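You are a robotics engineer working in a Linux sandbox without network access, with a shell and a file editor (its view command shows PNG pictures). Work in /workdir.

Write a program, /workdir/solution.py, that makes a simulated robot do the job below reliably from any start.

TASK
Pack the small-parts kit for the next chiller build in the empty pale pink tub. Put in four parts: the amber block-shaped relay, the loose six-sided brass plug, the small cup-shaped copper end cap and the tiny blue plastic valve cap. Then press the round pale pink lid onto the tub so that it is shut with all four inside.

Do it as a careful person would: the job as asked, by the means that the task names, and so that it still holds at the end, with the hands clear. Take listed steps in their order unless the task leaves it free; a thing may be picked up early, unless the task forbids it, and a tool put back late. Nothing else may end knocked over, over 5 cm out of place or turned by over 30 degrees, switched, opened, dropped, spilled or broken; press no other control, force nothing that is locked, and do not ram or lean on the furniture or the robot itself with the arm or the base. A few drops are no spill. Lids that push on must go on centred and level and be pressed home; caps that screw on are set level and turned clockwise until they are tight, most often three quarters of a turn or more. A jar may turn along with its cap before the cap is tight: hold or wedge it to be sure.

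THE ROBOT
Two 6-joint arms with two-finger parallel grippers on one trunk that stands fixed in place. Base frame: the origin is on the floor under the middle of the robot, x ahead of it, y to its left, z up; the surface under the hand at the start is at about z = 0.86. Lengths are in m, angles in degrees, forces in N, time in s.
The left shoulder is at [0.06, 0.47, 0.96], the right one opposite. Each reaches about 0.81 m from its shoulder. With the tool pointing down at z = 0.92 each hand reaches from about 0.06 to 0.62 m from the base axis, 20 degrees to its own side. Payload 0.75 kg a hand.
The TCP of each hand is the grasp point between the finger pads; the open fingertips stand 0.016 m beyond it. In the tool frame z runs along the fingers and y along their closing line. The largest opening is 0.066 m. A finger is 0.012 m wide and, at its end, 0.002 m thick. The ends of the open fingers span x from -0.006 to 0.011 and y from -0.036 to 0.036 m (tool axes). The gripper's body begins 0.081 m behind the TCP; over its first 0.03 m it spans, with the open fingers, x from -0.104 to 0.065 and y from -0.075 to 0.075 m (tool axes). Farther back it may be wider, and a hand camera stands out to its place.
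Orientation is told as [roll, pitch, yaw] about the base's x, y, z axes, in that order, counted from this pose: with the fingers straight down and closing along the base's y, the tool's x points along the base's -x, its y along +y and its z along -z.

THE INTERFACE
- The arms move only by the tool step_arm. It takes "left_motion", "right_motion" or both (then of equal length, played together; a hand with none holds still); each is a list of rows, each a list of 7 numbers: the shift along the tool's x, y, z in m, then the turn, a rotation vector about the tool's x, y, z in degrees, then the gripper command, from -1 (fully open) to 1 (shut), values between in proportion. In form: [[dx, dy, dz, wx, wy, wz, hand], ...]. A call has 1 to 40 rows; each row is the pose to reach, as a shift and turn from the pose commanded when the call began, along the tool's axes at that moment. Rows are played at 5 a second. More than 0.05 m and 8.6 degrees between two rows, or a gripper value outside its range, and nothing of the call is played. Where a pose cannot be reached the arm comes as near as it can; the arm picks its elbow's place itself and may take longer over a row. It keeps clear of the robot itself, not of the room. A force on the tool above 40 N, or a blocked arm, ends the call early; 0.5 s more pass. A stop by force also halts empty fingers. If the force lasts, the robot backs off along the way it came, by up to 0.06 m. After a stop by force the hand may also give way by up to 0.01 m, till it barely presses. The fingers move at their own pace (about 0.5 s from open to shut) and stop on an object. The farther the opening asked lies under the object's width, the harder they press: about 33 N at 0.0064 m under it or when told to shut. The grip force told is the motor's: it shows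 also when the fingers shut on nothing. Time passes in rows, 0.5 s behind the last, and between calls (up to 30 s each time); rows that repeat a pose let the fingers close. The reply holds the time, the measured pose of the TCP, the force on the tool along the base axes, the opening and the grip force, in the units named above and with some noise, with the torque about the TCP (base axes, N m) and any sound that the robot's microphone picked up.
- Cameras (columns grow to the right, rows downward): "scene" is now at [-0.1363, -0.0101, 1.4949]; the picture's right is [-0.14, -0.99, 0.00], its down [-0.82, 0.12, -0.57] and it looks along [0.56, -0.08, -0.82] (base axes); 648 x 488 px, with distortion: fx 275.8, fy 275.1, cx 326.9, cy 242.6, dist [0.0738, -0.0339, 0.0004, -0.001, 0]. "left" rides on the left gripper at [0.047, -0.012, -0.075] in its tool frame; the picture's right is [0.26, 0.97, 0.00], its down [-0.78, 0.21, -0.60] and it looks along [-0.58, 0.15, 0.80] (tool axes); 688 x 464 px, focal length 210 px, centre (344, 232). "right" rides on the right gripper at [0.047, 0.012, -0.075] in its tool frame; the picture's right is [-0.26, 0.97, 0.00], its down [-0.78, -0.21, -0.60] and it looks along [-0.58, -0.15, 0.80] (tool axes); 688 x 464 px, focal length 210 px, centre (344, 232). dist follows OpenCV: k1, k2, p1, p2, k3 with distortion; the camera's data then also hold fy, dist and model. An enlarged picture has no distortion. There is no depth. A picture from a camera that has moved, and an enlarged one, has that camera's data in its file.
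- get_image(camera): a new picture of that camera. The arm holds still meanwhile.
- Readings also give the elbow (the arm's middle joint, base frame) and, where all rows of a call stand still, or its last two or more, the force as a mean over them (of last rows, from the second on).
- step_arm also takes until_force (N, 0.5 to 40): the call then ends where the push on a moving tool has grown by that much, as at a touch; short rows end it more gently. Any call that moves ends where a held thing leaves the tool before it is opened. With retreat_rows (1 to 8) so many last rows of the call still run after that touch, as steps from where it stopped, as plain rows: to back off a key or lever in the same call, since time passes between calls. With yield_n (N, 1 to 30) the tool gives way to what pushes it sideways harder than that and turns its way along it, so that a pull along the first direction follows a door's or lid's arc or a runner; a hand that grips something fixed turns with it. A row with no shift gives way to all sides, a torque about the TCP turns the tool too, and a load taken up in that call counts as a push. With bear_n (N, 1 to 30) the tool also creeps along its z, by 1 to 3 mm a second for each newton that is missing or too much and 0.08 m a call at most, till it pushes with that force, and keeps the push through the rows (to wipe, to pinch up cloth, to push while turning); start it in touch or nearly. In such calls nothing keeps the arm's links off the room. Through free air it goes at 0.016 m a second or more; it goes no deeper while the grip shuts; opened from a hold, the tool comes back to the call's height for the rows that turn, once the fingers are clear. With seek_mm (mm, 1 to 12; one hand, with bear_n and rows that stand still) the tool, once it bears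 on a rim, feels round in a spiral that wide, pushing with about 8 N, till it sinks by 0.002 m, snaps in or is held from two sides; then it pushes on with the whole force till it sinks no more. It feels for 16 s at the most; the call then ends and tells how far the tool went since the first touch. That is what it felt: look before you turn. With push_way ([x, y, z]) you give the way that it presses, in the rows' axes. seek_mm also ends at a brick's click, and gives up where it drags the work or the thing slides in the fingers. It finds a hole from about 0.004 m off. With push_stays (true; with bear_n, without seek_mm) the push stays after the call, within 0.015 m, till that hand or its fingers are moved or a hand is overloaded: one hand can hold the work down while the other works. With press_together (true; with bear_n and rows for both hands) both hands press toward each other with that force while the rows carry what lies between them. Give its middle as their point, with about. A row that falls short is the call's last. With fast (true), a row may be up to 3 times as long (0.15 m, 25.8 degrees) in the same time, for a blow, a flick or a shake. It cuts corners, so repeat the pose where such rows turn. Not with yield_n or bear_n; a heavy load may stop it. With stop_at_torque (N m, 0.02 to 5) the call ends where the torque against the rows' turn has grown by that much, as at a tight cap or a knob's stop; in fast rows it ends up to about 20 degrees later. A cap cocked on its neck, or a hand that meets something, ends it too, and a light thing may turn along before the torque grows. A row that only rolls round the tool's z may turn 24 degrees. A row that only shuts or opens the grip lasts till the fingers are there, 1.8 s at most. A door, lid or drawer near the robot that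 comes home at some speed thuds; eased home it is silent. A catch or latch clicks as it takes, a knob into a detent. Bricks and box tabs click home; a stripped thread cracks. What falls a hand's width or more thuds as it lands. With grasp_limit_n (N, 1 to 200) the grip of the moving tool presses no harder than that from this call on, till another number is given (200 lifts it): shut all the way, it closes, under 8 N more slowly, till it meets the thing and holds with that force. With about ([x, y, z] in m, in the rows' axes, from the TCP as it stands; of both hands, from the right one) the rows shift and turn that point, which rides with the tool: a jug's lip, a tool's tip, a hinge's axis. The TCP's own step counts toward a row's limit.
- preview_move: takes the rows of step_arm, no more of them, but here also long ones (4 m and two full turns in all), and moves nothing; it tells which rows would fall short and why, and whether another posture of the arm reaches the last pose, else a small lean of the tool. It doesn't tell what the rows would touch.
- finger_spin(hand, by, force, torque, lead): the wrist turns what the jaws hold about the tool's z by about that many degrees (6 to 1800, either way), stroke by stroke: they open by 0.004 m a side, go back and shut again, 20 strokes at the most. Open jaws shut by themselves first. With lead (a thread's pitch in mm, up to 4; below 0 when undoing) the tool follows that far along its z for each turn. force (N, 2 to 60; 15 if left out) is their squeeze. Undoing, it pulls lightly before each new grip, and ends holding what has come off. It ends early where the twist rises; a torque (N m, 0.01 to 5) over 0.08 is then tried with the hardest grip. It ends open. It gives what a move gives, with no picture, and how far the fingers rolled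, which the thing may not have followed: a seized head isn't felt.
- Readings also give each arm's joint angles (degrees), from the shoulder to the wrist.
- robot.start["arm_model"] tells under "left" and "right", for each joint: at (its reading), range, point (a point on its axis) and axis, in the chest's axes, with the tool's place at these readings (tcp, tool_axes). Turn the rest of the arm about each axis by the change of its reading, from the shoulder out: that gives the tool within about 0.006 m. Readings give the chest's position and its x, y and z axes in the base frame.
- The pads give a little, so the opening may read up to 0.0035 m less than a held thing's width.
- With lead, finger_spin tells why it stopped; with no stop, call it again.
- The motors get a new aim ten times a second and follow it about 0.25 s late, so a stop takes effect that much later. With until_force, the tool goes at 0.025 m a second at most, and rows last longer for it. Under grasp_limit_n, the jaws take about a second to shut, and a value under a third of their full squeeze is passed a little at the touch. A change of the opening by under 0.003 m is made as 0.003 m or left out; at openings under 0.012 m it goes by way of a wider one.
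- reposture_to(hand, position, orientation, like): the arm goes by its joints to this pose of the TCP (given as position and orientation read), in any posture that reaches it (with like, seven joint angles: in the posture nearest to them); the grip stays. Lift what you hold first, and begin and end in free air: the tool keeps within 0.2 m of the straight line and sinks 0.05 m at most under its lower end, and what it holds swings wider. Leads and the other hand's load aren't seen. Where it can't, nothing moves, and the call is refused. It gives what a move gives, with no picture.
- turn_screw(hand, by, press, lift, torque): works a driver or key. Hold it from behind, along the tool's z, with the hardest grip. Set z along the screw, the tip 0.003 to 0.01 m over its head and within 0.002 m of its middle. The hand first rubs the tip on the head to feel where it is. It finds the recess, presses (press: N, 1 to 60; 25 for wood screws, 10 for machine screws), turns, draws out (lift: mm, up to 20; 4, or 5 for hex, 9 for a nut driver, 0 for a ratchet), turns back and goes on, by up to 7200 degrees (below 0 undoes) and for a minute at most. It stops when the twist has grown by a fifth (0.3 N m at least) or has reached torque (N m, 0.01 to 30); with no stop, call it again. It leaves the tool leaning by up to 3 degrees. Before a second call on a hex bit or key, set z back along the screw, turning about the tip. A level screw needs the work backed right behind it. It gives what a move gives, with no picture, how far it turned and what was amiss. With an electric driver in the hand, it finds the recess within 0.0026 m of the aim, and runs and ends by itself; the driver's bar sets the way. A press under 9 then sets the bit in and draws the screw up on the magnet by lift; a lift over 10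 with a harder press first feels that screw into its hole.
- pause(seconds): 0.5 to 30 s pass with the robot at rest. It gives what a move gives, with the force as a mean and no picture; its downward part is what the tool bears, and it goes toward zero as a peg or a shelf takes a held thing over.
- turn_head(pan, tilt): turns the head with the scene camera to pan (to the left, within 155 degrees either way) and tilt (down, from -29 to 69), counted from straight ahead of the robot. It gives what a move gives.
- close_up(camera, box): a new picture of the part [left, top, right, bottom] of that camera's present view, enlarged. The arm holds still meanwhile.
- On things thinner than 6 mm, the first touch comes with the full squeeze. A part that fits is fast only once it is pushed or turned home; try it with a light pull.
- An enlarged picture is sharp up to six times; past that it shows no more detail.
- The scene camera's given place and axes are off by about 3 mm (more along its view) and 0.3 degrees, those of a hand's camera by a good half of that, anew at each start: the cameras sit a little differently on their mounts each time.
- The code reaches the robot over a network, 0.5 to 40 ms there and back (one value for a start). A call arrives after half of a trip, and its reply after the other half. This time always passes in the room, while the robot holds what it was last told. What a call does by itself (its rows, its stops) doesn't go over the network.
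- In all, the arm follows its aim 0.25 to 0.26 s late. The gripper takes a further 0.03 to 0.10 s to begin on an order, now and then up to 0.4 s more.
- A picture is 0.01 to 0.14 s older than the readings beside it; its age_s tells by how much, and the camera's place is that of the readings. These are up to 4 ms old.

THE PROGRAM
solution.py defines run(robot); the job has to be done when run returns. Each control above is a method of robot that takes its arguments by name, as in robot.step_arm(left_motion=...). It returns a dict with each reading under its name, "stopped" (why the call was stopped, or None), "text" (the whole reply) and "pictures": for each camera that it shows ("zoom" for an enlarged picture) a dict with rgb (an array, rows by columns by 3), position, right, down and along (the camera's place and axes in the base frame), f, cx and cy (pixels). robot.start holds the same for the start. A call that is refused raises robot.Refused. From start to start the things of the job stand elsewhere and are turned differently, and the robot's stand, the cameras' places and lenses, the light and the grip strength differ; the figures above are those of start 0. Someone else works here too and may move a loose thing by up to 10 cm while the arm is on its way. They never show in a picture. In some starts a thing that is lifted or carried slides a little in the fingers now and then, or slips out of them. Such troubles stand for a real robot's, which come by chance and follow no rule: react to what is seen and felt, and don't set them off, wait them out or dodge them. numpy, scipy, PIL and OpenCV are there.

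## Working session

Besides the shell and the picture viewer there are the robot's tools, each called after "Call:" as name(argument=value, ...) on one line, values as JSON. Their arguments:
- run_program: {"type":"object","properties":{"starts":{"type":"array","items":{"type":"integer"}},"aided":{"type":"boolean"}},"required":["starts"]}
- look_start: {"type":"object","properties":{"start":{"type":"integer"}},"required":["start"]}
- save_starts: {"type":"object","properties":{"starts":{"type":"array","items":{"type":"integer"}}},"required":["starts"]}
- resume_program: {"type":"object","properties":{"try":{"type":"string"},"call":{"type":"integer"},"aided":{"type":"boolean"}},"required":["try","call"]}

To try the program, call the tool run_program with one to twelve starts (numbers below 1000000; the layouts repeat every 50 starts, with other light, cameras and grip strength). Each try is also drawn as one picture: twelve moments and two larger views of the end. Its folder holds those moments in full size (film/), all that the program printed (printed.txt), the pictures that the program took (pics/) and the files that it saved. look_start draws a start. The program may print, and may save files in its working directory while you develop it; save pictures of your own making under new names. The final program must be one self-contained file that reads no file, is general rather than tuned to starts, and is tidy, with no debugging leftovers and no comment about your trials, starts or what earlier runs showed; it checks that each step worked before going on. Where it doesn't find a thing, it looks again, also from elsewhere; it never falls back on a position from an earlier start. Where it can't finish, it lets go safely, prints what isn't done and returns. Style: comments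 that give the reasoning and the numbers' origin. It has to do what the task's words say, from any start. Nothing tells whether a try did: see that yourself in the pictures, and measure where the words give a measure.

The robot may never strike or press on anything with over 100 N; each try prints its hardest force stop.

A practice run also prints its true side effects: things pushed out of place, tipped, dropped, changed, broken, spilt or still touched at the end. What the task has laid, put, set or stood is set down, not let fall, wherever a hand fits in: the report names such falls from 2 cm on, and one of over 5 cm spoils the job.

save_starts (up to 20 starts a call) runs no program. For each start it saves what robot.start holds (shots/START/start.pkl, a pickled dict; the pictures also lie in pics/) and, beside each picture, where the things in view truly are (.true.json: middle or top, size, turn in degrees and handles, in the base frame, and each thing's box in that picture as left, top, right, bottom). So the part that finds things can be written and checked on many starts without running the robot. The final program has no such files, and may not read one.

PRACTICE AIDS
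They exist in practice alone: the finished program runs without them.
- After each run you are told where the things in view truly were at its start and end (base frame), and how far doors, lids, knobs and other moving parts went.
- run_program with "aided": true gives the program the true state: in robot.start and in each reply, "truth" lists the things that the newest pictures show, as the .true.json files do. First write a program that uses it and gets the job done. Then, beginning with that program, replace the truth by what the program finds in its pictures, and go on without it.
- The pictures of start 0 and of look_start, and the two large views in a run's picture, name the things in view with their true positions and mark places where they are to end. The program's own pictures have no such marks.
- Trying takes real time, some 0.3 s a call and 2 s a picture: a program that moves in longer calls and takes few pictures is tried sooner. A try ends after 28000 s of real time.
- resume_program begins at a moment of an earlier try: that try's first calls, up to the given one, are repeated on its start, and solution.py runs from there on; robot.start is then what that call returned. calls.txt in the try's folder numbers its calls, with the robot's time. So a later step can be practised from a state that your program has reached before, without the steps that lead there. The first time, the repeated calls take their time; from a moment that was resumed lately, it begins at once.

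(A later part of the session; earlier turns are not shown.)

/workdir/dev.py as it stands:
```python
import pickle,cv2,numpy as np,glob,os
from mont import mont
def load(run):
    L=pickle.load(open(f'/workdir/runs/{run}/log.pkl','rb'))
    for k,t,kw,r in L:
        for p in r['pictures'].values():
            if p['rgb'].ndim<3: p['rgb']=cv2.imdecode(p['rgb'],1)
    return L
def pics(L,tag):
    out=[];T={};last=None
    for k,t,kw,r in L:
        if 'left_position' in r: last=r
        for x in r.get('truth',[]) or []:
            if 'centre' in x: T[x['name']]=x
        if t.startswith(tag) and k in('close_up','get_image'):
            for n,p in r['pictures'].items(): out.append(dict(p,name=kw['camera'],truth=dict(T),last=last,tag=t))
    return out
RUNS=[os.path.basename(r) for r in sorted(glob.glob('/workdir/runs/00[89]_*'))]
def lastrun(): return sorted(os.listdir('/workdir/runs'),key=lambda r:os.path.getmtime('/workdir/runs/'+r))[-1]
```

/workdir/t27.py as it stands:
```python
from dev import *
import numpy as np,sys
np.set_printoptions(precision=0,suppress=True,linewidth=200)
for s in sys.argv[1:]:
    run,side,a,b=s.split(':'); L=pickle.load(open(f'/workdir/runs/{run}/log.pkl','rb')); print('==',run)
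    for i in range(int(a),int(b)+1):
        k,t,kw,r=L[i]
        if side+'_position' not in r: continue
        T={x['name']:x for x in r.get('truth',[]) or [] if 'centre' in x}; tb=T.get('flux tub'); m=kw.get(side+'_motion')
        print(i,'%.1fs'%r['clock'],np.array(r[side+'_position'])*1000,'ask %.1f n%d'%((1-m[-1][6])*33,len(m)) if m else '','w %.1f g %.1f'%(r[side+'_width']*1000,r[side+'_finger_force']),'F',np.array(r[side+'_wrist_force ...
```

Call:
run_program(starts=[335,702,708], aided=true)

```text
start 335: the program ran to its end; ended at 149 s after 104 calls; force stops 0; side effects: none; picture: runs/031_start335/film.png
truly, at the start (base frame, m): amber relay middle [0.651, -0.078, 0.882], turned -143.0 degrees; brass plug middle [0.463, 0.22, 0.871], turned 113.0 degrees; flux tub middle [0.534, -0.023, 0.907], turned -176.0 degrees; blue service cap middle [0.387, -0.192, 0.87], turned -14.0 degrees; copper end cap middle [0.32, 0.033, 0.871], turned -149.0 degrees; flux tub lid middle [0.47, -0.25, 0.866], turned -90.0 degrees; filter drier middle [0.645, -0.227, 0.888], turned -160.0 degrees
truly, at the end (base frame, m): amber relay middle [0.306, -0.092, 0.881], turned 98.0 degrees; brass plug middle [0.463, 0.22, 0.871], turned 113.0 degrees; flux tub middle [0.306, -0.094, 0.907], turned -178.0 degrees; blue service cap middle [0.387, -0.192, 0.87], turned -14.0 degrees; copper end cap middle [0.32, 0.033, 0.871], turned -149.0 degrees; insulating tape middle [0.57, 0.6, 0.869], turned -90.0 degrees; flux tub lid middle [0.47, -0.25, 0.866], turned -90.0 degrees; sponge middle [0.6, -0.62, 0.876]; nut driver middle [0.56, 0.33, 0.875], turned -86.0 degrees; test card middle [0.62, -0.46, 0.86], turned -87.0 degrees; cross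 screwdriver middle [0.62, 0.34, 0.875], turned -93.0 degrees; parts scale tare button middle [0.684, 0.525, 0.879], slid to -0.0 (shut 0.0, open 0.002)
truly, parts that move: parts scale tare button slides from 0 (shut) to 2 (open) mm: -0 at the start, -0 to -0 on the way, -0 at the end; press ram slides from 0 (shut) to 45 (open) mm: -0 at the start, -0 to -0 on the way, -0 at the end; leak tester gauge needle turns from 0 (shut) to 270 (open) degrees: -0 at the start, -0 to -0 on the way, -0 at the end
48 Trouble: stopped in row 6 (right hand): the held thing left the tool; the commanded pose is now the measured o
104 The four parts are in the tub and its lid is shut.
104 cpu 19

start 702: the program ran to its end; ended at 111 s after 77 calls; force stops 0; side effects: none; picture: runs/031_start702/film.png
truly, at the start (base frame, m): amber relay middle [0.437, 0.024, 0.882], turned -66.0 degrees; flux tub top [0.359, -0.082, 0.864], turned -15.0 degrees; brass plug middle [0.393, 0.163, 0.871], turned -62.0 degrees; flux tub middle [0.359, -0.082, 0.907], turned -15.0 degrees; blue service cap middle [0.264, -0.175, 0.87], turned 112.0 degrees; copper end cap middle [0.252, -0.041, 0.871], turned -84.0 degrees; flux tub lid middle [0.42, -0.25, 0.866], turned -90.0 degrees; filter drier middle [0.595, -0.228, 0.888], turned -160.0 degrees; brass flare cap middle [0.619, -0.294, 0.888], turned -160.0 degrees; nut driver middle [0.51, 0.33, 0.875], turned -86.0 degrees
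truly, at the end (base frame, m): amber relay middle [0.284, -0.086, 0.886], turned 166.0 degrees; brass plug middle [0.393, 0.163, 0.871], turned -62.0 degrees; flux tub middle [0.305, -0.089, 0.907], turned -12.0 degrees; blue service cap middle [0.264, -0.175, 0.87], turned 112.0 degrees; copper end cap middle [0.252, -0.041, 0.871], turned -84.0 degrees; insulating tape middle [0.52, 0.6, 0.869], turned -90.0 degrees; flux tub lid middle [0.42, -0.25, 0.866], turned -90.0 degrees; sponge middle [0.55, -0.62, 0.876]; test card middle [0.57, -0.46, 0.86], turned -87.0 degrees; nut driver middle [0.51, 0.33, 0.875], turned -86.0 degrees; cross screwdriver middle [0.57, 0.34, 0.875], turned -93.0 degrees; brass flare cap middle [0.619, -0.294, 0.888], turned -160.0 degrees; rubber stamp middle [0.69, -0.46, 0.899], turned -90.0 degrees; filter drier middle [0.595, -0.228, 0.888], turned -160.0 degrees
38 Trouble: the tub is not where it was
77 The four parts are in the tub and its lid is shut.
77 cpu 18

start 708: the program ran to its end; ended at 114 s after 76 calls; force stops 0; side effects: none; picture: runs/031_start708/film.png
truly, at the start (base frame, m): amber relay middle [0.487, 0.169, 0.882], turned 47.0 degrees; brass plug middle [0.419, 0.27, 0.871], turned 164.0 degrees; flux tub middle [0.443, 0.055, 0.907], turned -167.0 degrees; blue service cap middle [0.449, -0.064, 0.87], turned -178.0 degrees; copper end cap middle [0.296, 0.208, 0.871], turned 82.0 degrees; nut driver middle [0.51, 0.38, 0.875], turned -86.0 degrees; sponge middle [0.55, -0.57, 0.876]; test card middle [0.57, -0.41, 0.86], turned -87.0 degrees; flux tub lid middle [0.42, -0.2, 0.866], turned -90.0 degrees; cross screwdriver middle [0.57, 0.39, 0.875], turned -93.0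 degrees
truly, at the end (base frame, m): amber relay middle [0.447, 0.033, 0.886], turned -169.0 degrees; flux tub top [0.442, 0.056, 0.864], turned -165.0 degrees; brass plug middle [0.419, 0.27, 0.871], turned 164.0 degrees; flux tub middle [0.442, 0.056, 0.907], turned -165.0 degrees; blue service cap middle [0.449, -0.064, 0.87], turned -178.0 degrees; copper end cap middle [0.296, 0.208, 0.871], turned 82.0 degrees; nut driver middle [0.51, 0.38, 0.875], turned -86.0 degrees; sponge middle [0.55, -0.57, 0.876]; insulating tape middle [0.52, 0.65, 0.869], turned -90.0 degrees; cross screwdriver middle [0.57, 0.39, 0.875], turned -93.0 degrees; test card middle [0.57, -0.41, 0.86], turned -87.0 degrees; flux tub lid middle [0.42, -0.2, 0.866], turned -90.0 degrees; measuring jug middle [0.6, -0.75, 0.932], turned -90.0 degrees; adjustable spanner middle [0.645, 0.38, 0.868], turned -84.0 degrees; fin brush middle [0.69, -0.57, 0.877], turned -85.0 degrees; rubber stamp middle [0.69, -0.41, 0.899], turned -90.0 degrees
truly, parts that move: parts scale tare button slides from 0 (shut) to 2 (open) mm: -0 at the start, -0 to -0 on the way, -0 at the end; press ram slides from 0 (shut) to 45 (open) mm: -0 at the start, -0 to -0 on the way, -0 at the end
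29 Trouble: the relay is not where it was
76 The four parts are in the tub and its lid is shut.
76 cpu 20
```

```bash
cd /workdir; for r in 031_start335 031_start702 031_start708; do n=$(awk '/released relay/{print $1}' runs/$r/dev.txt); grep -E "wedged" runs/$r/dev.txt; s=$(awk '/ arrived /{s=$4} /released relay/{print s}' runs/$r/dev.txt); python3 t27.py $r:$s:$n:$((n+9)) | cut -c1-110; done
```

```text
 95   136s wedged   0.0435
== 031_start335
92 121.8s [308. -96. 920.] ask 32.2 n4 w 32.3 g 0.0 F [3. 3. 0.] tub [304. -94. 907.] t0  
93 127.9s [308. -96. 920.] ask 54.2 n4 w 43.2 g 0.0 F [ 2.  3. -1.] tub [306. -94. 908.] t1  
94 129.6s [310. -95. 941.] ask 54.2 n6 w 43.2 g 0.0 F [ 8. 13.  2.] tub [307. -92. 929.] t1  
95 135.7s [310. -95. 942.] ask 53.2 n4 w 43.5 g 0.0 F [ 1.  2. -3.] tub [307. -92. 929.] t1  
96 137.5s [309. -97. 920.] ask 53.2 n6 w 43.5 g 0.0 F [ -6. -10.  -4.] tub [307. -94. 908.] t1  
97 139.0s [309. -97. 920.] ask 39.5 n4 w 39.4 g 0.0 F [-0.  0. -1.] tub [306. -94. 907.] t0  
98 140.7s [310. -95. 944.] ask 39.5 n6 w 39.4 g 0.2 F [5. 8. 2.] tub [306. -94. 907.] t0  
99 142.0s [310. -95. 943.] ask 53.2 n4 w 53.4 g 0.0 F [5. 7. 2.] tub [306. -94. 907.] t0  
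100 144.1s [ 316.  -94. 1008.] ask 53.2 n8 w 53.4 g 0.0 F [1. 2. 1.] tub [306. -94. 907.] t0  
101 145.6s [ 316.  -94. 1008.] ask 66.0 n4 w 65.9 g 0.0 F [2. 3. 1.] tub [306. -94. 907.] t0  
 68    98s wedged   0.0422
== 031_start702
65 83.6s [300. -86. 916.] ask 32.2 n4 w 32.3 g 0.0 F [-1. -2. -2.] tub [305. -91. 907.] t0  
66 89.7s [300. -85. 916.] ask 54.2 n4 w 42.2 g 0.1 F [5. 8. 2.] tub [306. -90. 907.] t0  
67 91.5s [301. -86. 937.] ask 54.2 n6 w 42.2 g 0.1 F [-4. -6. -5.] tub [306. -92. 928.] t0  
68 97.6s [302. -86. 939.] ask 52.2 n4 w 42.2 g 0.1 F [-2. -2. -2.] tub [307. -91. 930.] t0  
69 99.3s [300. -84. 917.] ask 52.2 n6 w 42.2 g 0.1 F [ 6. 10.  2.] tub [305. -89. 907.] t0  
70 100.8s [300. -84. 917.] ask 38.2 n4 w 38.4 g 0.0 F [ 7. 10.  2.] tub [305. -89. 907.] t0  
71 102.5s [301. -86. 938.] ask 38.2 n6 w 38.4 g 0.2 F [-3. -4. -3.] tub [305. -89. 907.] t0  
72 104.1s [301. -86. 938.] ask 52.2 n4 w 52.2 g 0.1 F [-3. -4. -4.] tub [305. -89. 907.] t0  
73 106.2s [ 307.  -86. 1004.] ask 52.2 n8 w 52.2 g 0.1 F [-5. -7. -6.] tub [305. -89. 907.] t0  
74 107.7s [ 307.  -86. 1008.] ask 66.0 n4 w 65.9 g 0.0 F [-10. -13.  -7.] tub [305. -89. 907.] t0  
== 031_start708
68 96.1s [444.  44. 931.] ask 38.2 n4 w 38.2 g 0.1 F [ 11. -10.   2.] tub [443.  55. 907.] t0  
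69 102.2s [444.  44. 932.] ask 60.2 n4 w 54.4 g 0.1 F [ 8. -7.  1.] tub [442.  55. 907.] t0  
70 104.0s [442.  48. 955.] ask 60.2 n6 w 60.2 g 0.0 F [-1.  0. -3.] tub [442.  56. 907.] t0  
71 105.3s [442.  48. 956.] ask 64.4 n4 w 64.2 g 0.0 F [-0. -1. -1.] tub [442.  56. 907.] t0  
72 107.2s [ 438.   59. 1018.] ask 64.4 n7 w 64.2 g 0.0 F [-16.  18. -11.] tub [442.  56. 907.] t0  
73 108.5s [ 438.   59. 1019.] ask 66.0 n4 w 64.2 g 0.0 F [-16.  16.  -8.] tub [442.  56. 907.] t0  
75 114.0s [ 300.  498. 1085.] ask 66.0 n22 w 64.2 g 0.1 F [ 4. -1.  1.] tub [442.  56. 907.] t0  Traceback (most recent call last):
  File "/workdir/t27.py", line 7, in <module>
    k,t,kw,r=L[i]
             ~^^^
IndexError: list index out of range
```

```bash
cd /workdir && cat final.sh && cat build.sh && ls && ls src && wc -l src/*
```

```text
#!/bin/sh
# the delivered file: the sources without the development lines
cd /workdir && cat src/a_core.py src/b_see.py src/c_plan.py src/d_job.py | grep -v '^ *dev(' | grep -v '^ *self\.dev = ' > solution.py && python3 -c "import solution" && grep -n 'dev\b' solution.py; awk 'length>120{print FILENAME": "FNR" too long"}' solution.py; wc solution.py
cd /workdir && cat src/a_core.py src/b_see.py src/c_plan.py src/d_job.py src/z_dev.py $1 > solution.py && python3 -c "import solution"
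build.sh
chk.py
col.py
dev.py
dump.py
e1.py
e2.py
e3.py
e4.py
e5.py
e6.py
e7.py
e8.py
final.sh
kin.py
lay.py
lg.sh
lib0.py
lib1.py
lid.sh
mont.py
ov.py
pics
plot.py
reg.py
regress.py
replay.py
runs
sheet.py
shots
solution.py
src
src_v1
src_v2
start0
stiff.py
t1.py
t10.py
t11.py
t12.py
t13.py
t14.py
t15.py
t16.py
t17.py
t18.py
t19.py
t2.py
t20.py
t21.py
t22.py
t23.py
t24.py
t25.py
t26.py
t27.py
t28.py
t29.py
t3.py
t30.py
t4.py
t5.py
t6.py
t7.py
t8.py
t9.py
t_cal.py
t_chart.py
t_find.py
t_off.py
t_plan.py
t_reg.py
t_rel.py
t_time.py
tab.py
v
ver.py
a_core.py
b_see.py
c_plan.py
d_job.py
x_faults.py
x_lid.py
x_res.py
x_wedge.py
z_dev.py
  318 src/a_core.py
  342 src/b_see.py
  259 src/c_plan.py
  675 src/d_job.py
   19 src/x_faults.py
   19 src/x_lid.py
   14 src/x_res.py
   13 src/x_wedge.py
   56 src/z_dev.py
 1715 total
```

```bash
cd /workdir && sh final.sh && cat src/a_core.py
```

```text
 1569 10536 82801 solution.py
"""Packs the four small parts into the pale pink tub and presses its lid on.

The work goes round one loop: look over the bench, choose a step from what is seen, do it, check it.

* Things are picked out by their colour, and told apart and located by the outline of their known shape.
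* A hand lies millimetres and degrees from where it is read, too much for parts of 2 cm. So the scene camera maps
  the specks of the bench top, and each hand's camera finds its own place on that map. Things and hands are then
  known in one frame, whatever the scene camera's own error is.
* Each part is lowered into the tub before it is let go, and counts as packed once it is seen there.
* The lid is wider than a gripper opens. Both hands carry it between their fingertips, hook it over the rim and
  press it until it snaps. Tub and lid are first brought to where both hands reach.

Lengths are in m, angles in degrees and forces in N, in the base frame, unless a comment says otherwise.
"""
from collections import namedtuple
from contextlib import suppress
from itertools import product

import cv2
import numpy as np
from scipy.optimize import least_squares
from scipy.spatial.transform import Rotation

BENCH = 0.86  # height of the bench top, from the robot's description
JAW = 0.066  # the grippers' largest opening, likewise
UP = np.array([0.0, 0.0, 1.0])


class Mishap(Exception):
    """A step went wrong and may be tried again."""


# ---------------------------------------------------------------------------------------------------- geometry

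def turn(axes, angles):
    """Rotation matrix of Euler angles."""
    return Rotation.from_euler(axes, angles, degrees=True).as_matrix()


def spin(vector):
    """Rotation matrix of a rotation vector."""
    return Rotation.from_rotvec(vector, degrees=True).as_matrix()


def spin_of(matrix):
    """Rotation vector of a rotation matrix."""
    return Rotation.from_matrix(matrix).as_rotvec(degrees=True)


def compass(angle):
    """Level unit vector, counted from the base's x to the left."""
    return np.array([np.cos(np.radians(angle)), np.sin(np.radians(angle)), 0.0])


def bearing(vector):
    """The angle of a vector, counted as compass does."""
    return np.degrees(np.arctan2(vector[1], vector[0]))


def at(point, z):
    """The point at height z straight over or under the given one."""
    return np.array([point[0], point[1], z])


def apart(a, b):
    """Level distance between two points."""
    return np.hypot(a[0] - b[0], a[1] - b[1])


class Pose:
    """Place p and axes R (columns) of a tool, camera or thing."""

    def __init__(self, p, R):
        self.p, self.R = np.array(p, float), R

    def shifted(self, by):
        return Pose(self.p + by, self.R)

    def at_height(self, z):
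        return Pose(at(self.p, z), self.R)

    def backed(self, by):
        """Drawn back along its own z, which for a tool is along the fingers."""
        return self.shifted(-by * self.R[:, 2])

    def place(self, points):
        """From its own frame into the base frame."""
        return np.asarray(points) @ self.R.T + self.p

    def local(self, points):
        """From the base frame into its own."""
        return (np.asarray(points) - self.p) @ self.R


def level(point, z):
    """An unturned pose at height z."""
    return Pose(at(point, z), np.eye(3))


def leaning(heading, tilt):
    """Tool axes with the fingers leaning by tilt from straight down toward heading, and closing across it."""
    return turn("ZY", [heading, 180.0 - tilt])


# ---------------------------------------------------------------------------------------------------- the arms

class Arm:
    """One arm: what it reaches, how its soft joints trail, and how far the hand is from where it is read.

    Joint angles q are those of waist, shoulder, elbow, forearm roll, wrist bend and tool roll.
    """

    # Shoulder to elbow to wrist to TCP, from the joints' points in robot.start["arm_model"].
    UPPER, FORE, HAND = 0.3058, 0.300, 0.200
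    # N m a degree, measured: a joint's torque over the angle by which it then stands off its aim.
    STIFFNESS = np.array([3.0, 4.6, 5.0, 0.9, 2.6, 0.7])

    def __init__(self, side):
        self.side = side
        self.sign = 1 if side == "left" else -1
        self.shoulder = np.array([0.06, 0.47 * self.sign, 0.96])  # from the robot's description
        self.read = self.aim = None  # the pose last read, and the one last commanded
        self.width = self.opening = JAW  # the same for the fingers
        self.error = np.zeros(6)  # true less read: the TCP's place in mm, then the last three joints
        self.force = np.zeros(3)  # the push that the hand is to keep up while it moves
        self.learnt = np.zeros((2, 6))  # additions to lags()
        self.wanted = self.way = None  # where the last move was to end, and which way each joint came

    @property
    def pose(self):
        """Where the hand truly is."""
        return self.corrected(self.read, self.error)

    def corrected(self, pose, error):
        # The turn is put down to the wrist's joints, so that it stays right when the hand rolls.
        return Pose(pose.p + error[:3] / 1000, self.forward(self.joints(pose) + np.r_[0, 0, 0, error[3:]]).R)

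    def as_read(self, pose):
        """What the readings will say when the hand is truly at this pose."""
        read = self.corrected(pose, -self.error)
        return Pose(read.p, pose.R @ self.corrected(read, self.error).R.T @ read.R)

    def heading(self, point):
        return bearing(point - self.shoulder)

    def stretch(self, pose):
        """Distance from the shoulder to the wrist; the straight arm has 0.606."""
        return np.linalg.norm(pose.p - self.HAND * pose.R[:, 2] - self.shoulder)

    def strain(self, pose):
        """Cost of a pose: infinite out of reach, and rising where the elbow is nearly straight."""
        pose = self.as_read(pose)
        q, stretch = self.joints(pose), self.stretch(pose)
        # Some degrees inside the arm model's ranges (70, 126, 175), for corrections. Near a straight wrist, or
        # with the forearm rolled past the side, a small step of the tool would swing the joints far.
        if stretch > 0.592 or q[1] > 67 or abs(q[3]) > 100 or not 14 < q[4] < 121 or abs(q[5]) > 166:
            return np.inf
        return 20 * max(stretch - 0.57, 0)

    def swing(self, pose):
        """The largest turn of a wrist joint on the way to this pose."""
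        return abs(self.joints(self.as_read(pose)) - self.joints(self.read))[3:].max()

    def within_reach(self, pose):
        """The pose, drawn in toward the shoulder at the same height if it is too far out."""
        wrist = self.as_read(pose).backed(self.HAND).p - self.shoulder
        excess = np.hypot(*wrist[:2]) - np.sqrt(0.585 ** 2 - wrist[2] ** 2)
        return pose.shifted(-max(excess, 0) * compass(bearing(wrist)))

    def joints(self, pose):
        """Joint angles for a pose, with the elbow up."""
        wrist = pose.p - self.HAND * pose.R[:, 2] - self.shoulder
        a, b = self.UPPER, self.FORE
        d = min(np.linalg.norm(wrist), a + b - 0.002)
        elbow = np.degrees(np.arccos((d * d - a * a - b * b) / (2 * a * b)))
        lift = np.degrees(np.arctan2(np.hypot(*wrist[:2]), wrist[2])
                          - np.arccos((d * d + a * a - b * b) / (2 * a * d)))
        waist = bearing(wrist)
        rest = turn("ZY", [waist, lift + elbow]).T @ pose.R
        return np.r_[waist, lift, elbow, Rotation.from_matrix(rest).as_euler("ZYZ", degrees=True)]

    def forward(self, q):
        """The pose for joint angles."""
        upper, fore = turn("ZY", q[:2]), turn("ZY", [q[0], q[1] + q[2]])
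        R = fore @ turn("ZYZ", q[3:])
        return Pose(self.shoulder + self.UPPER * upper[:, 2] + self.FORE * fore[:, 2] + self.HAND * R[:, 2], R)

    def lags(self, q):
        """By how much each joint's aim has to lead it to turn it backward (first row) or forward (second).

        Measured as aim less reading at rest. The band between the rows is the joint's friction; shoulder and
        elbow also bear the arm's weight, the shoulder the more the farther out the wrist is.
        """
        out = self.UPPER * np.sin(np.radians(q[1])) + self.FORE * np.sin(np.radians(q[1] + q[2]))
        return np.array([[-0.12, -0.3 - 5.0 * out, -0.65, -0.15, -0.45, -0.15],
                         [0.12, 0.0, 0.0, 0.15, 0.15, 0.15]]) + self.learnt

    def aim_for(self, q, way):
        """The pose to command so that joints that turn this way (-1, 0, 1 each) stand at q and exert the force."""
        back, forth = self.lags(q)
        lead = (back * (1 - way) + forth * (1 + way)) / 2
        if self.force.any():
            levers = np.array([self.forward(q + d).p - self.forward(q).p for d in 0.01 * np.eye(6)]) / np.radians(0.01)
            lead += levers @ self.force / self.STIFFNESS
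        return self.forward(q + lead)

    def plan(self, goal, steps, relax):
        """Poses to command for a straight move of the TCP to goal.

        The first takes up the friction, and the last is repeated since the arm follows late. With relax the aims
        then go to the middle of the friction band, where no joint strains on.
        """
        start, goal = self.read, self.as_read(goal)
        q0, q1 = self.joints(start), self.joints(goal)
        aims, q, self.way = [], q0, np.zeros(6)
        for t in np.arange(1, steps + 1) / steps:
            before = q
            q = self.joints(Pose(start.p + t * (goal.p - start.p), self.forward(q0 + t * (q1 - q0)).R))
            self.way = np.where(abs(q - before) > 0.03, np.sign(q - before), self.way)
            if not aims:
                aims.append(self.aim_for(before, self.way))
            aims.append(self.aim_for(q, self.way))
        self.wanted = q
        return aims + [aims[-1]] + [self.aim_for(q, 0 * self.way)] * relax

    def learn(self):
        """Friction differs with load and posture: take over most of what a free move missed, within bounds."""
        miss = np.clip(self.wanted - self.joints(self.read), -1, 1)
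        self.learnt += 0.6 * miss * np.array([self.way <= 0, self.way >= 0])
        self.learnt = np.clip(self.learnt, -1.2, 1.2)


class Rig:
    """Moves the arms to true poses in the base frame, by way of the robot's relative rows."""

    def __init__(self, robot):
        self.robot = robot
        self.left, self.right = self.arms = Arm("left"), Arm("right")
        self.reply, self.heard = None, ""
        self.note(robot.start)
        for arm in self.arms:
            self.resync(arm)

    def note(self, reply):
        """Take in a reply's readings and sounds."""
        if "left_position" in reply:
            self.reply = reply
            self.heard += str(reply.get("heard", ""))
            for arm in self.arms:
                R = turn("xyz", reply[arm.side + "_orientation"]) @ leaning(0, 0)
                arm.read = Pose(reply[arm.side + "_position"], R)
                arm.width = reply[arm.side + "_width"]
        return reply

    def resync(self, arm):
        """Rows count from the commanded pose, which no reply tells: make it known by commanding the pose read."""
        reply, arm.aim = self.reply, arm.read
        with suppress(self.robot.Refused):  # the two then stay some millimetres apart, which learn() makes up for
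            self.note(self.robot.reposture_to(
                hand=arm.side, position=reply[arm.side + "_position"],
                orientation=reply[arm.side + "_orientation"], like=reply[arm.side + "_joint angles"]))

    def play(self, aims, **options):
        """Command each arm's list of poses, in step_arm's limits: 0.05 m and 8.6 degrees a row, 40 rows a call."""
        rows = {arm: [] for arm in aims}
        last = {arm: arm.aim for arm in aims}
        for poses in zip(*aims.values()):
            legs = {arm: (pose.p - last[arm].p, spin_of(pose.R @ last[arm].R.T)) for arm, pose in zip(aims, poses)}
            parts = 1 + int(max(max(np.linalg.norm(d) / 0.048, np.linalg.norm(w) / 8.3) for d, w in legs.values()))
            for arm, (d, w) in legs.items():
                rows[arm] += [Pose(last[arm].p + d * t, spin(w * t) @ last[arm].R)
                              for t in np.arange(1, parts + 1) / parts]
            last = dict(zip(aims, poses))
        for first in range(0, max(map(len, rows.values())), 40):
            motion = {}
            for arm in aims:
                grip = 1 - 2 * arm.opening / JAW
                batch = rows[arm][first:first + 40]
                motion[arm.side + "_motion"] = [
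                    [*map(float, arm.aim.local(pose.p)), *map(float, spin_of(arm.aim.R.T @ pose.R)), float(grip)]
                    for pose in batch]
                arm.aim = batch[-1]
            stopped = self.note(self.robot.step_arm(**motion, **options))["stopped"]
            if stopped:  # by force, or since a held thing has slipped out; the robot then aims where it stands
                for arm in aims:
                    arm.aim = arm.read
                raise Mishap(stopped)

    def move(self, goals, step=0.03, learn=True, relax=True):
        """Move the arms together to their goals, by step a row. Moves that may touch something must not learn."""
        for tries_left in (2, 1, 0):
            # 230 degrees count as a metre, so that a usual step turns a joint by less than a row may.
            way = max(max(np.linalg.norm(goal.p - arm.pose.p), arm.swing(goal) / 230) for arm, goal in goals.items())
            steps = max(int(np.ceil(way / step)), 1)
            try:
                self.play({arm: arm.plan(goal, steps, relax) for arm, goal in goals.items()})
                break
            except Mishap as stop:
                # Along a nearly straight arm the joints' friction alone can read as 40 N, with nothing touched.
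                if not (tries_left and "force" in str(stop) and any(arm.stretch(arm.read) > 0.575 for arm in goals)):
                    raise
        if learn:
            for arm in goals:
                arm.learn()

    def settle(self, goals, within=0.0015, step=0.02):
        """Move, and correct up to three times, till the hands are as near to their goals as friction allows."""
        for _ in range(4):
            goals = {arm: goal for arm, goal in goals.items()
                     if np.linalg.norm(goal.p - arm.pose.p) > within
                     or np.linalg.norm(spin_of(goal.R @ arm.pose.R.T)) > 1.5}
            if goals:
                self.move(goals, step)

    def jaws(self, arm, opening, **options):
        """Open or shut the fingers on the spot; four rows cover their delay and travel."""
        arm.opening = opening
        self.play({arm: [arm.aim] * 4}, **options)
```

```bash
cd /workdir && cat src/b_see.py
```

```text
# ---------------------------------------------------------------------------------------------------- the things

def ring(radius, z, count=32):
    """Points of a level circle."""
    return np.array([at(radius * compass(a), z) for a in np.arange(count) * 360 / count])


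def oblong(x, y, z):
    """Points of a level rectangle of these half sides, with corners rounded by 2 mm."""
    corners = [(x - 0.002, y), (x, y - 0.002)]
    return np.array([[i * a, j * b, z] for a, b in corners for i in (1, -1) for j in (1, -1)])


AROUND = ring(1, 0, 48)[:, :2]  # the directions in which outlines are compared
UPRIGHT = (0, 0)


class Thing:
    """A thing's colour and convex shape, and where it is known to be (pose is None while that is unknown).

    hold tells how far under its top an upright part is gripped. rests are the ways that it may lie on the bench,
    as turns about its x and y: a part that has slipped need not land upright.
    """

    def __init__(self, name, colour, layers, hold=None, rests=(UPRIGHT,)):
        self.name, self.colour, self.hold, self.rests = name, colour, hold, rests
        self.shape = np.vstack(layers)
        self.round, size = len(layers[0]) > 8, np.ptp(self.shape, axis=0).max()
        # The score that a sighting needs. The smaller a shape, the more easily clutter resembles it.
        self.sure = 0.4 if size > 0.1 else 0.5 if size > 0.03 else 0.6
        self.pose, self.rest = None, UPRIGHT
        self.rivals = []  # other readings of the same outline, until a second view decides

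    def resting(self, x, y, yaw=0.0, rest=UPRIGHT):
        """Its pose when it lies on the bench in this way."""
        R = turn("xyz", [*rest, 0 if self.round and rest[0] != 90 else yaw])
        return Pose([x, y, BENCH - min((self.shape @ R[2]).min(), 0)], R)

    @property
    def points(self):
        return self.pose.place(self.shape)

    @property
    def middle(self):
        return (self.points.min(0) + self.points.max(0)) / 2

    @property
    def top(self):
        return self.points[:, 2].max()

    def width(self, toward):
        return np.ptp(self.points @ compass(toward))

    def gaps(self, points):
        """How far each point is beside or above it."""
        sideways = points[..., :2] @ AROUND[::2].T - (self.points[:, :2] @ AROUND[::2].T).max(0)
        return np.maximum(sideways.max(-1), points[..., 2] - self.top)


# Here and below, the things' sizes are as measured on them.
TUB_RADIUS, TUB_FOOT, TUB_HEIGHT, LID_RADIUS, LID_HEIGHT = 0.053, 0.048, 0.094, 0.056, 0.012
BORE, TAPER = 0.0495, (TUB_RADIUS - TUB_FOOT) / TUB_HEIGHT  # inner radius at the rim, and the wall's slope
RIM, FLOOR = BENCH + TUB_HEIGHT, BENCH + 0.004
SEAT = RIM - 0.0075  # the shut lid's lower edge


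def things_of_the_job():
    """Tub, lid, both together, and the parts in the task's order."""
    ways = (UPRIGHT, (90, 0), (180, 0))
    return (
        Thing("tub", "pink", [ring(TUB_FOOT, 0, 72), ring(TUB_RADIUS, TUB_HEIGHT, 72)]),
        Thing("lid", "pink", [ring(LID_RADIUS, 0, 72), ring(LID_RADIUS, LID_HEIGHT, 72)]),
        Thing("shut tub", "pink", [ring(TUB_FOOT, 0, 72), ring(LID_RADIUS, SEAT - BENCH, 72),
                                   ring(LID_RADIUS, SEAT - BENCH + LID_HEIGHT, 72)]),
        Thing("relay", "yellow", [oblong(0.0165, 0.0135, 0.004), oblong(0.0170, 0.0140, 0.039),
                                  oblong(0.0155, 0.0125, 0.043)], 0.010, (UPRIGHT, (90, 0), (0, 90))),
        Thing("brass plug", "yellow", [ring(0.0129, 0.001), ring(0.0129, 0.0075), ring(0.0086, 0.021)], 0.003, ways),
        Thing("copper end cap", "orange", [ring(0.0106, 0.001), ring(0.0118, 0.022)], 0.008, ways[:2]),
        Thing("blue valve cap", "blue", [ring(0.010, 0.001), ring(0.010, 0.011), ring(0.0086, 0.019)], 0.006, ways))


# ---------------------------------------------------------------------------------------------------- seeing

Sighting = namedtuple("Sighting", "score pose rest middle")


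def merit(sighting):
    """A small part has much the same outline whichever way it lies, and upright is the likeliest."""
    return sighting.score + 0.15 * (sighting.rest == UPRIGHT and sighting.score > 0)


class Picture:
    """A picture without distortion, with its camera and a mask for each colour that matters."""

    def __init__(self, shot):
        self.rgb, self.f = shot["rgb"], shot["f"]
        self.centre = np.array([shot["cx"], shot["cy"]]) - 0.5
        self.eye = Pose(shot["position"], np.column_stack([shot["right"], shot["down"], shot["along"]]))
        # In logarithms, brightness and colour cast are mere offsets. The pale bench top serves as the white.
        red, green, blue = cv2.split(np.log(cv2.GaussianBlur(self.rgb.astype(np.float32), (0, 0), 1.0) + 8))
        a, b = red - green, green - blue
        x, y, _ = self.spot(np.indices(a.shape[::-1]).T, BENCH).T
        middle = ((abs(x - 0.5) < 0.24) & (abs(y) < 0.5)).T
        pale = (middle if middle.mean() > 0.05 else True) & (abs(a) < 0.25) & (abs(b) < 0.25)
        pale &= green > np.percentile(green[pale], 80) - 0.5
        # Tub and lid are pale too and may fill much of the view; the bench is the least pink of what is pale.
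        bench = pale & (abs(a - b - np.percentile((a - b)[pale], 25)) < 0.04)
        a, b, self.light = (c - np.median(c[bench]) for c in (a, b, green))
        hue, depth = np.degrees(np.arctan2(b, a)) % 360, np.hypot(a, b)
        self.bare = (abs(self.light) < 0.5) & (abs(a - b) < 0.05) & (depth < 0.1)
        # The limits lie round the things' measured colours. Amber and brass share the hues from 66 to 81, yellow
        # plastic begins at 87, and copper is paler where it shines. Dark and large is a finger or an arm.
        self.masks = {"yellow": (depth > 0.17) & (depth < 1) & (hue > 55) & (hue < 86) & (self.light > -1.2),
                      "orange": (depth > np.where(self.light > -0.15, 0.13, 0.22)) & (hue > 15) & (hue < 58),
                      "blue": (depth > 0.28) & (hue > 215) & (hue < 262),
                      "pink": (a - b > 0.065) & (hue > 265) & (depth < 0.35) & (self.light > -1.2),
                      "dark": (self.light < -0.9) & (depth < 0.3)}
        for colour, mask in self.masks.items():
            side = 9 if colour == "dark" else 3
            self.masks[colour] = cv2.morphologyEx(mask.astype(np.uint8), cv2.MORPH_OPEN, np.ones((side, side)))
        _, labels, stats, _ = cv2.connectedComponentsWithStats(self.masks["dark"])
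        self.masks["dark"] &= stats[labels, cv2.CC_STAT_AREA] > 4000

    def pixels(self, points, eye=None):
        """Where points show in the picture."""
        local = (eye or self.eye).local(points)
        return self.centre + self.f * local[..., :2] / np.maximum(local[..., 2:], 1e-3)

    def pixel_index(self, points):
        """The same as columns and rows inside the picture."""
        return np.clip(self.pixels(points), 0, np.array(self.light.shape[::-1]) - 1).round().astype(int).T

    def spot(self, pixel, z):
        """Where a pixel's line of sight comes down to height z."""
        ray = (pixel - self.centre) / self.f @ self.eye.R.T[:2] + self.eye.R[:, 2]
        return self.eye.p + ray * (z - self.eye.p[2]) / np.minimum(ray[..., 2:], -1e-3)

    def pixel_size(self, point):
        return max(self.eye.local(point)[2], 0.02) / self.f

    def spans(self, points):
        """How far the outline of these points reaches in each direction of AROUND."""
        return (self.pixels(points) @ AROUND.T).max(0)

    def silhouette(self, points, grown):
        """Mask of a convex shape with a margin round it."""
        mask, points = np.zeros(self.light.shape, np.uint8), points[self.eye.local(points)[:, 2] > 0.01]
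        if len(points):
            hull = cv2.convexHull(self.pixels(points).round().astype(np.int32))
            cv2.fillConvexPoly(mask, hull, 1)
            cv2.polylines(mask, [hull], True, 1, 1 + int(2 * grown / self.pixel_size(points.mean(0))))
        return mask

    def hides(self, front, thing):
        """Whether front may cover a good part of thing."""
        u, v = self.pixel_index(thing.middle)
        return self.silhouette(front.points, 0.015)[v, u]

    def outlines(self, mask, thing):
        """Each blob's outline, alone and with its smaller neighbours, since a glint or a print can split a thing."""
        blobs = [blob[:, 0] for blob in cv2.findContours(mask, cv2.RETR_EXTERNAL, cv2.CHAIN_APPROX_NONE)[0]
                 if len(blob) > 15]
        for blob in blobs:
            yield blob
            span = 0.9 * np.ptp(thing.shape, axis=0).max() / self.pixel_size(self.spot(blob.mean(0), BENCH))
            pieces = [other for other in blobs if np.linalg.norm(other.mean(0) - blob.mean(0)) < span]
            if len(pieces) > 1 and len(blob) == max(map(len, pieces)):
                yield np.vstack(pieces)

    def find(self, thing, rest=UPRIGHT, near=None, within=0.0, behind=None):
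        """The best sighting of a thing that lies in this way, anywhere or only within a distance of near.

        behind is a shape that may stand in front of it. An outline says nothing where it meets that shape, the
        picture's border or something else that may hide the thing.
        """
        mask, hidden = self.masks[thing.colour], np.pad(self.masks["dark"][1:-1, 1:-1], 1, constant_values=1)
        if thing.colour != "pink":
            hidden |= cv2.erode(self.masks["pink"], np.ones((3, 3)))
        if thing.colour != "blue":
            hidden |= self.masks["blue"]
        cover = np.zeros_like(mask) if behind is None else self.silhouette(behind, 0.003)
        if near is not None:
            points = thing.resting(0, 0, 0, rest).place(thing.shape)
            cover |= 1 - self.silhouette(points + at(near - points.mean(0), 0), within + 0.005)
        mask, hidden = mask & ~cover, cv2.dilate(hidden | cover, np.ones((9, 9)))
        best, height = Sighting(0.0, None, rest, None), BENCH + thing.shape[:, 2].max() / 2
        for outline in self.outlines(mask, thing):
            middle = (outline.min(0) + outline.max(0)) / 2
            guess = self.spot(middle, height)
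            if not (0.15 < guess[0] < 0.8 and abs(guess[1]) < 0.5):  # off the bench in front of the robot
                continue
            if near is not None and apart(guess, near) > within + np.ptp(thing.shape[:, 0]):
                continue
            touch = outline[(outline @ AROUND.T).argmax(0)]
            # A contour runs through the middles of the outermost pixels; the edge is nearly half a pixel beyond.
            reach, free = (touch * AROUND).sum(1) + 0.4, hidden[touch[:, 1], touch[:, 0]] == 0
            spans = self.spans(thing.resting(*guess[:2]).place(thing.shape))
            if not 0.5 < reach.mean() / spans.mean() < 1.8:  # far too small or too large to be worth a fit
                continue
            guesses = [guess]
            if thing.colour == "pink" and abs(reach.mean() / spans.mean() - 1) > 0.08:
                # Tub and lid may run into one blob: also try the thing against each side of it.
                guesses += [self.spot(middle + (reach[k] - spans[k]) * AROUND[k], height) for k in range(0, 48, 8)]
            yaws = range(0, 360, 60) if 90 in rest else [0] if thing.round else [0, 60, 120]
            for guess, yaw in product(guesses, yaws):
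                start = guess - thing.resting(0, 0, yaw, rest).place(thing.shape).mean(0)
                sighting = self.fit(thing, rest, [*start[:2], yaw], reach, free)
                if sighting.score > best.score and (near is None or apart(sighting.middle, near) < within):
                    best = sighting
        return best

    def fit(self, thing, rest, v, reach, free):
        """Fit v = (x, y, yaw) to an outline's reach.

        The score is the share of directions in which shape and outline agree, less the share in which the shape
        stands out where nothing hides it.
        """
        size = self.pixel_size(at(v, BENCH + thing.shape[:, 2].max() / 2))
        slack = 0.0004 + 0.7 * size  # the shape's own error and the blur of an edge

        def gaps(v):
            gap = (self.spans(thing.resting(*v, rest).place(thing.shape)) - reach) * size / slack
            return np.where(free, gap, np.minimum(gap, 0))

        for scale in (3, 1):
            v = least_squares(gaps, v, loss="cauchy", f_scale=scale, x_scale=[1, 1, 3000], max_nfev=20).x
        # Pale pink on a pale bench has a less sure edge than the other colours.
        gap, pose = gaps(v) / (1.7 if thing.colour == "pink" else 1), thing.resting(*v, rest)
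        return Sighting(np.mean(free / (1 + gap ** 4)) - np.mean(gap > 2), pose, rest, pose.place(thing.shape).mean(0))


class BenchMap:
    """The bench top from above, as the scene camera shows it: its specks, and where nothing stands on it."""

    # Cells of about one enlarged pixel, over the 0.6 by 0.9 m that the hands work in.
    CELL, CORNER, SHAPE = 0.0006, np.array([0.15, -0.45, BENCH]), (1000, 1500)

    def __init__(self, pictures):
        self.marks, self.known = np.zeros((2, *self.SHAPE), np.float32)
        for picture in pictures:
            marks, known = self.specks(picture, picture.eye, self.CORNER, self.SHAPE)
            self.marks += marks
            self.known += known
        self.marks /= np.maximum(self.known, 1)
        self.eye = pictures[0].eye.p
        self.bare = cv2.morphologyEx((self.known > 0).astype(np.uint8), cv2.MORPH_CLOSE, np.ones((21, 21)))
        # The bench begins behind the last of the near rows that is mostly not bare. Its edge is no obstacle.
        front = np.flatnonzero(self.bare[:300, 250:-250].mean(1) < 0.5).max(initial=0)
        self.edge = self.CORNER[0] + self.CELL * front + 0.014  # with a margin for what is set down there
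        self.bare[:front + 50] = 1
        self.room = None

    def cells(self, points):
        cells = np.clip((points - self.CORNER)[..., :2] / self.CELL, 0, np.array(self.SHAPE) - 1).astype(np.int32)
        return cells[..., 0], cells[..., 1]

    def beyond(self, points):
        """Where the scene camera's lines of sight through these points meet the bench."""
        return self.eye + (points - self.eye) * (BENCH - self.eye[2]) / (points[..., 2:] - self.eye[2])

    def leave_out(self, things):
        """Clear the job's things, which will move, and stains under 1 cm across: the rest is to be kept clear of."""
        for thing in things:
            hull = cv2.convexHull(np.column_stack(self.cells(self.beyond(thing.points))[::-1]))
            cv2.polylines(cv2.fillConvexPoly(self.bare, hull, 1), [hull], True, 1, 30)
        _, labels, stats, _ = cv2.connectedComponentsWithStats(1 - self.bare)
        self.bare[stats[labels, cv2.CC_STAT_AREA] * self.CELL ** 2 < 0.01 ** 2] = 1
        self.room = self.CELL * cv2.distanceTransform(self.bare, cv2.DIST_L2, 3)

    def gaps(self, points):
        """Room round each point. With no depth to go by, it is free if the bench under it or behind it is bare."""
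        return np.maximum(self.room[self.cells(points)], self.room[self.cells(self.beyond(points))])

    def specks(self, picture, eye, corner, shape):
        """A picture's bare bench on the map's cells, and where there is any.

        Only detail of 1 to 3 mm is kept, and cut off at 3 per cent, so that shadows and edges count for little.
        """
        lens = np.array([[picture.f, 0, picture.centre[0]], [0, picture.f, picture.centre[1]], [0, 0, 1]])
        warp = lens @ eye.R.T @ np.column_stack([[0, self.CELL, 0], [self.CELL, 0, 0], corner - eye.p])
        light, bare = (cv2.warpPerspective(layer, warp, shape[::-1], flags=cv2.INTER_LINEAR | cv2.WARP_INVERSE_MAP)
                       for layer in (picture.light, picture.bare.astype(np.float32)))
        known = cv2.erode((cv2.blur(bare, (5, 5)) > 0.6).astype(np.uint8), np.ones((11, 11))).astype(np.float32)
        fine, broad = (cv2.GaussianBlur(light * known, (0, 0), s) / (cv2.GaussianBlur(known, (0, 0), s) + 1e-6)
                       for s in (1.7, 5))
        return np.clip(fine - broad, -0.03, 0.03) * known, known

    def place(self, picture, eye, before):
        """The arm's error with which a hand's picture lies on the map, or None if too little of it matches.

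        eye(error) gives the camera's pose for an error, and before is the error as last known. It is sought both
        near that and afresh, as far as the 6 degrees by which a hand may be off.
        """
        # The error changes with posture by some 6 mm and 1.5 degrees; the whole of it is up to three times that.
        usual = np.repeat([6, 1.5], 3) * (1 if before.any() else 3)
        # A speck shows in four patches and any three specks can be fitted, so a dozen patches may agree by chance.
        # The more unusual a result, the more it needs beyond that, up to a second dozen.
        best, found = 12, None
        for guess, widest in ((before, 28), (np.zeros(6), 55)):
            error, agreeing = self.match(picture, eye, guess, widest)
            support = agreeing - min(np.sum(((error - before) / usual) ** 2), 12)
            if support > best:
                best, found = support, error
                self.dev = (error, 0, agreeing)
        return found

    def match(self, picture, eye, guess, widest):
        """Fit the error to patches found on the map within widest cells; return it, and how many agree with it."""
        start, half = eye(guess), 25  # a patch of 3 cm mostly holds a few specks
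        middle = ((start.p + 0.08 * start.R[:, 2] - self.CORNER) / self.CELL).astype(int)
        window = tuple(slice(max(c - 400, 0), max(c + 400, 200)) for c in middle[:2])
        corner, marks = self.CORNER + self.CELL * np.array([window[0].start, window[1].start, 0]), self.marks[window]
        x, y = (c + self.CELL * np.arange(n) for c, n in zip(corner - start.p, marks.shape))
        # Past 0.32 m a pixel of the hand's camera (210 px focal length) is coarser than the specks.
        near = (self.known[window] > 0) & (x[:, None] ** 2 + y ** 2 < 0.32 ** 2 - (start.p[2] - BENCH) ** 2)
        v = guess
        for search in (widest, 14, 6):
            seen, known = self.specks(picture, eye(v), corner, marks.shape)
            share, edge = cv2.blur(known * near, (2 * half, 2 * half)), half + search
            starts, spots = [], []
            for i, j in product(*(range(edge, size - edge, half) for size in known.shape)):
                if share[i, j] > 0.75:
                    scores = cv2.matchTemplate(marks[i - edge:i + edge, j - edge:j + edge],
                                               seen[i - half:i + half, j - half:j + half], cv2.TM_CCOEFF_NORMED)
                    _, score, _, (dj, di) = cv2.minMaxLoc(scores)
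                    if score > 0.45:
                        starts.append(corner + self.CELL * np.array([i, j, 0]))
                        spots.append(starts[-1] + self.CELL * np.array([di - search, dj - search, 0]))
            if len(spots) < 8:
                return v, 0
            pixels = picture.pixels(np.array(starts), eye(v))

            def misses(w):  # in pixels; a change of 2 mm or degrees weighs as one, to hold what the view leaves open
                return np.r_[(picture.pixels(np.array(spots), eye(w)) - pixels).ravel(), (w - guess) / 2]

            for scale in (10, 4, 1) if search > 30 else (4, 1) if search > 20 else (1,):
                fit = least_squares(misses, v, loss="cauchy", f_scale=scale)
                v = fit.x
        agree = np.linalg.norm(fit.fun[:-6].reshape(-1, 2), axis=1) < 1.5
        return v, agree.sum() if agree.mean() >= 0.35 else 0
```

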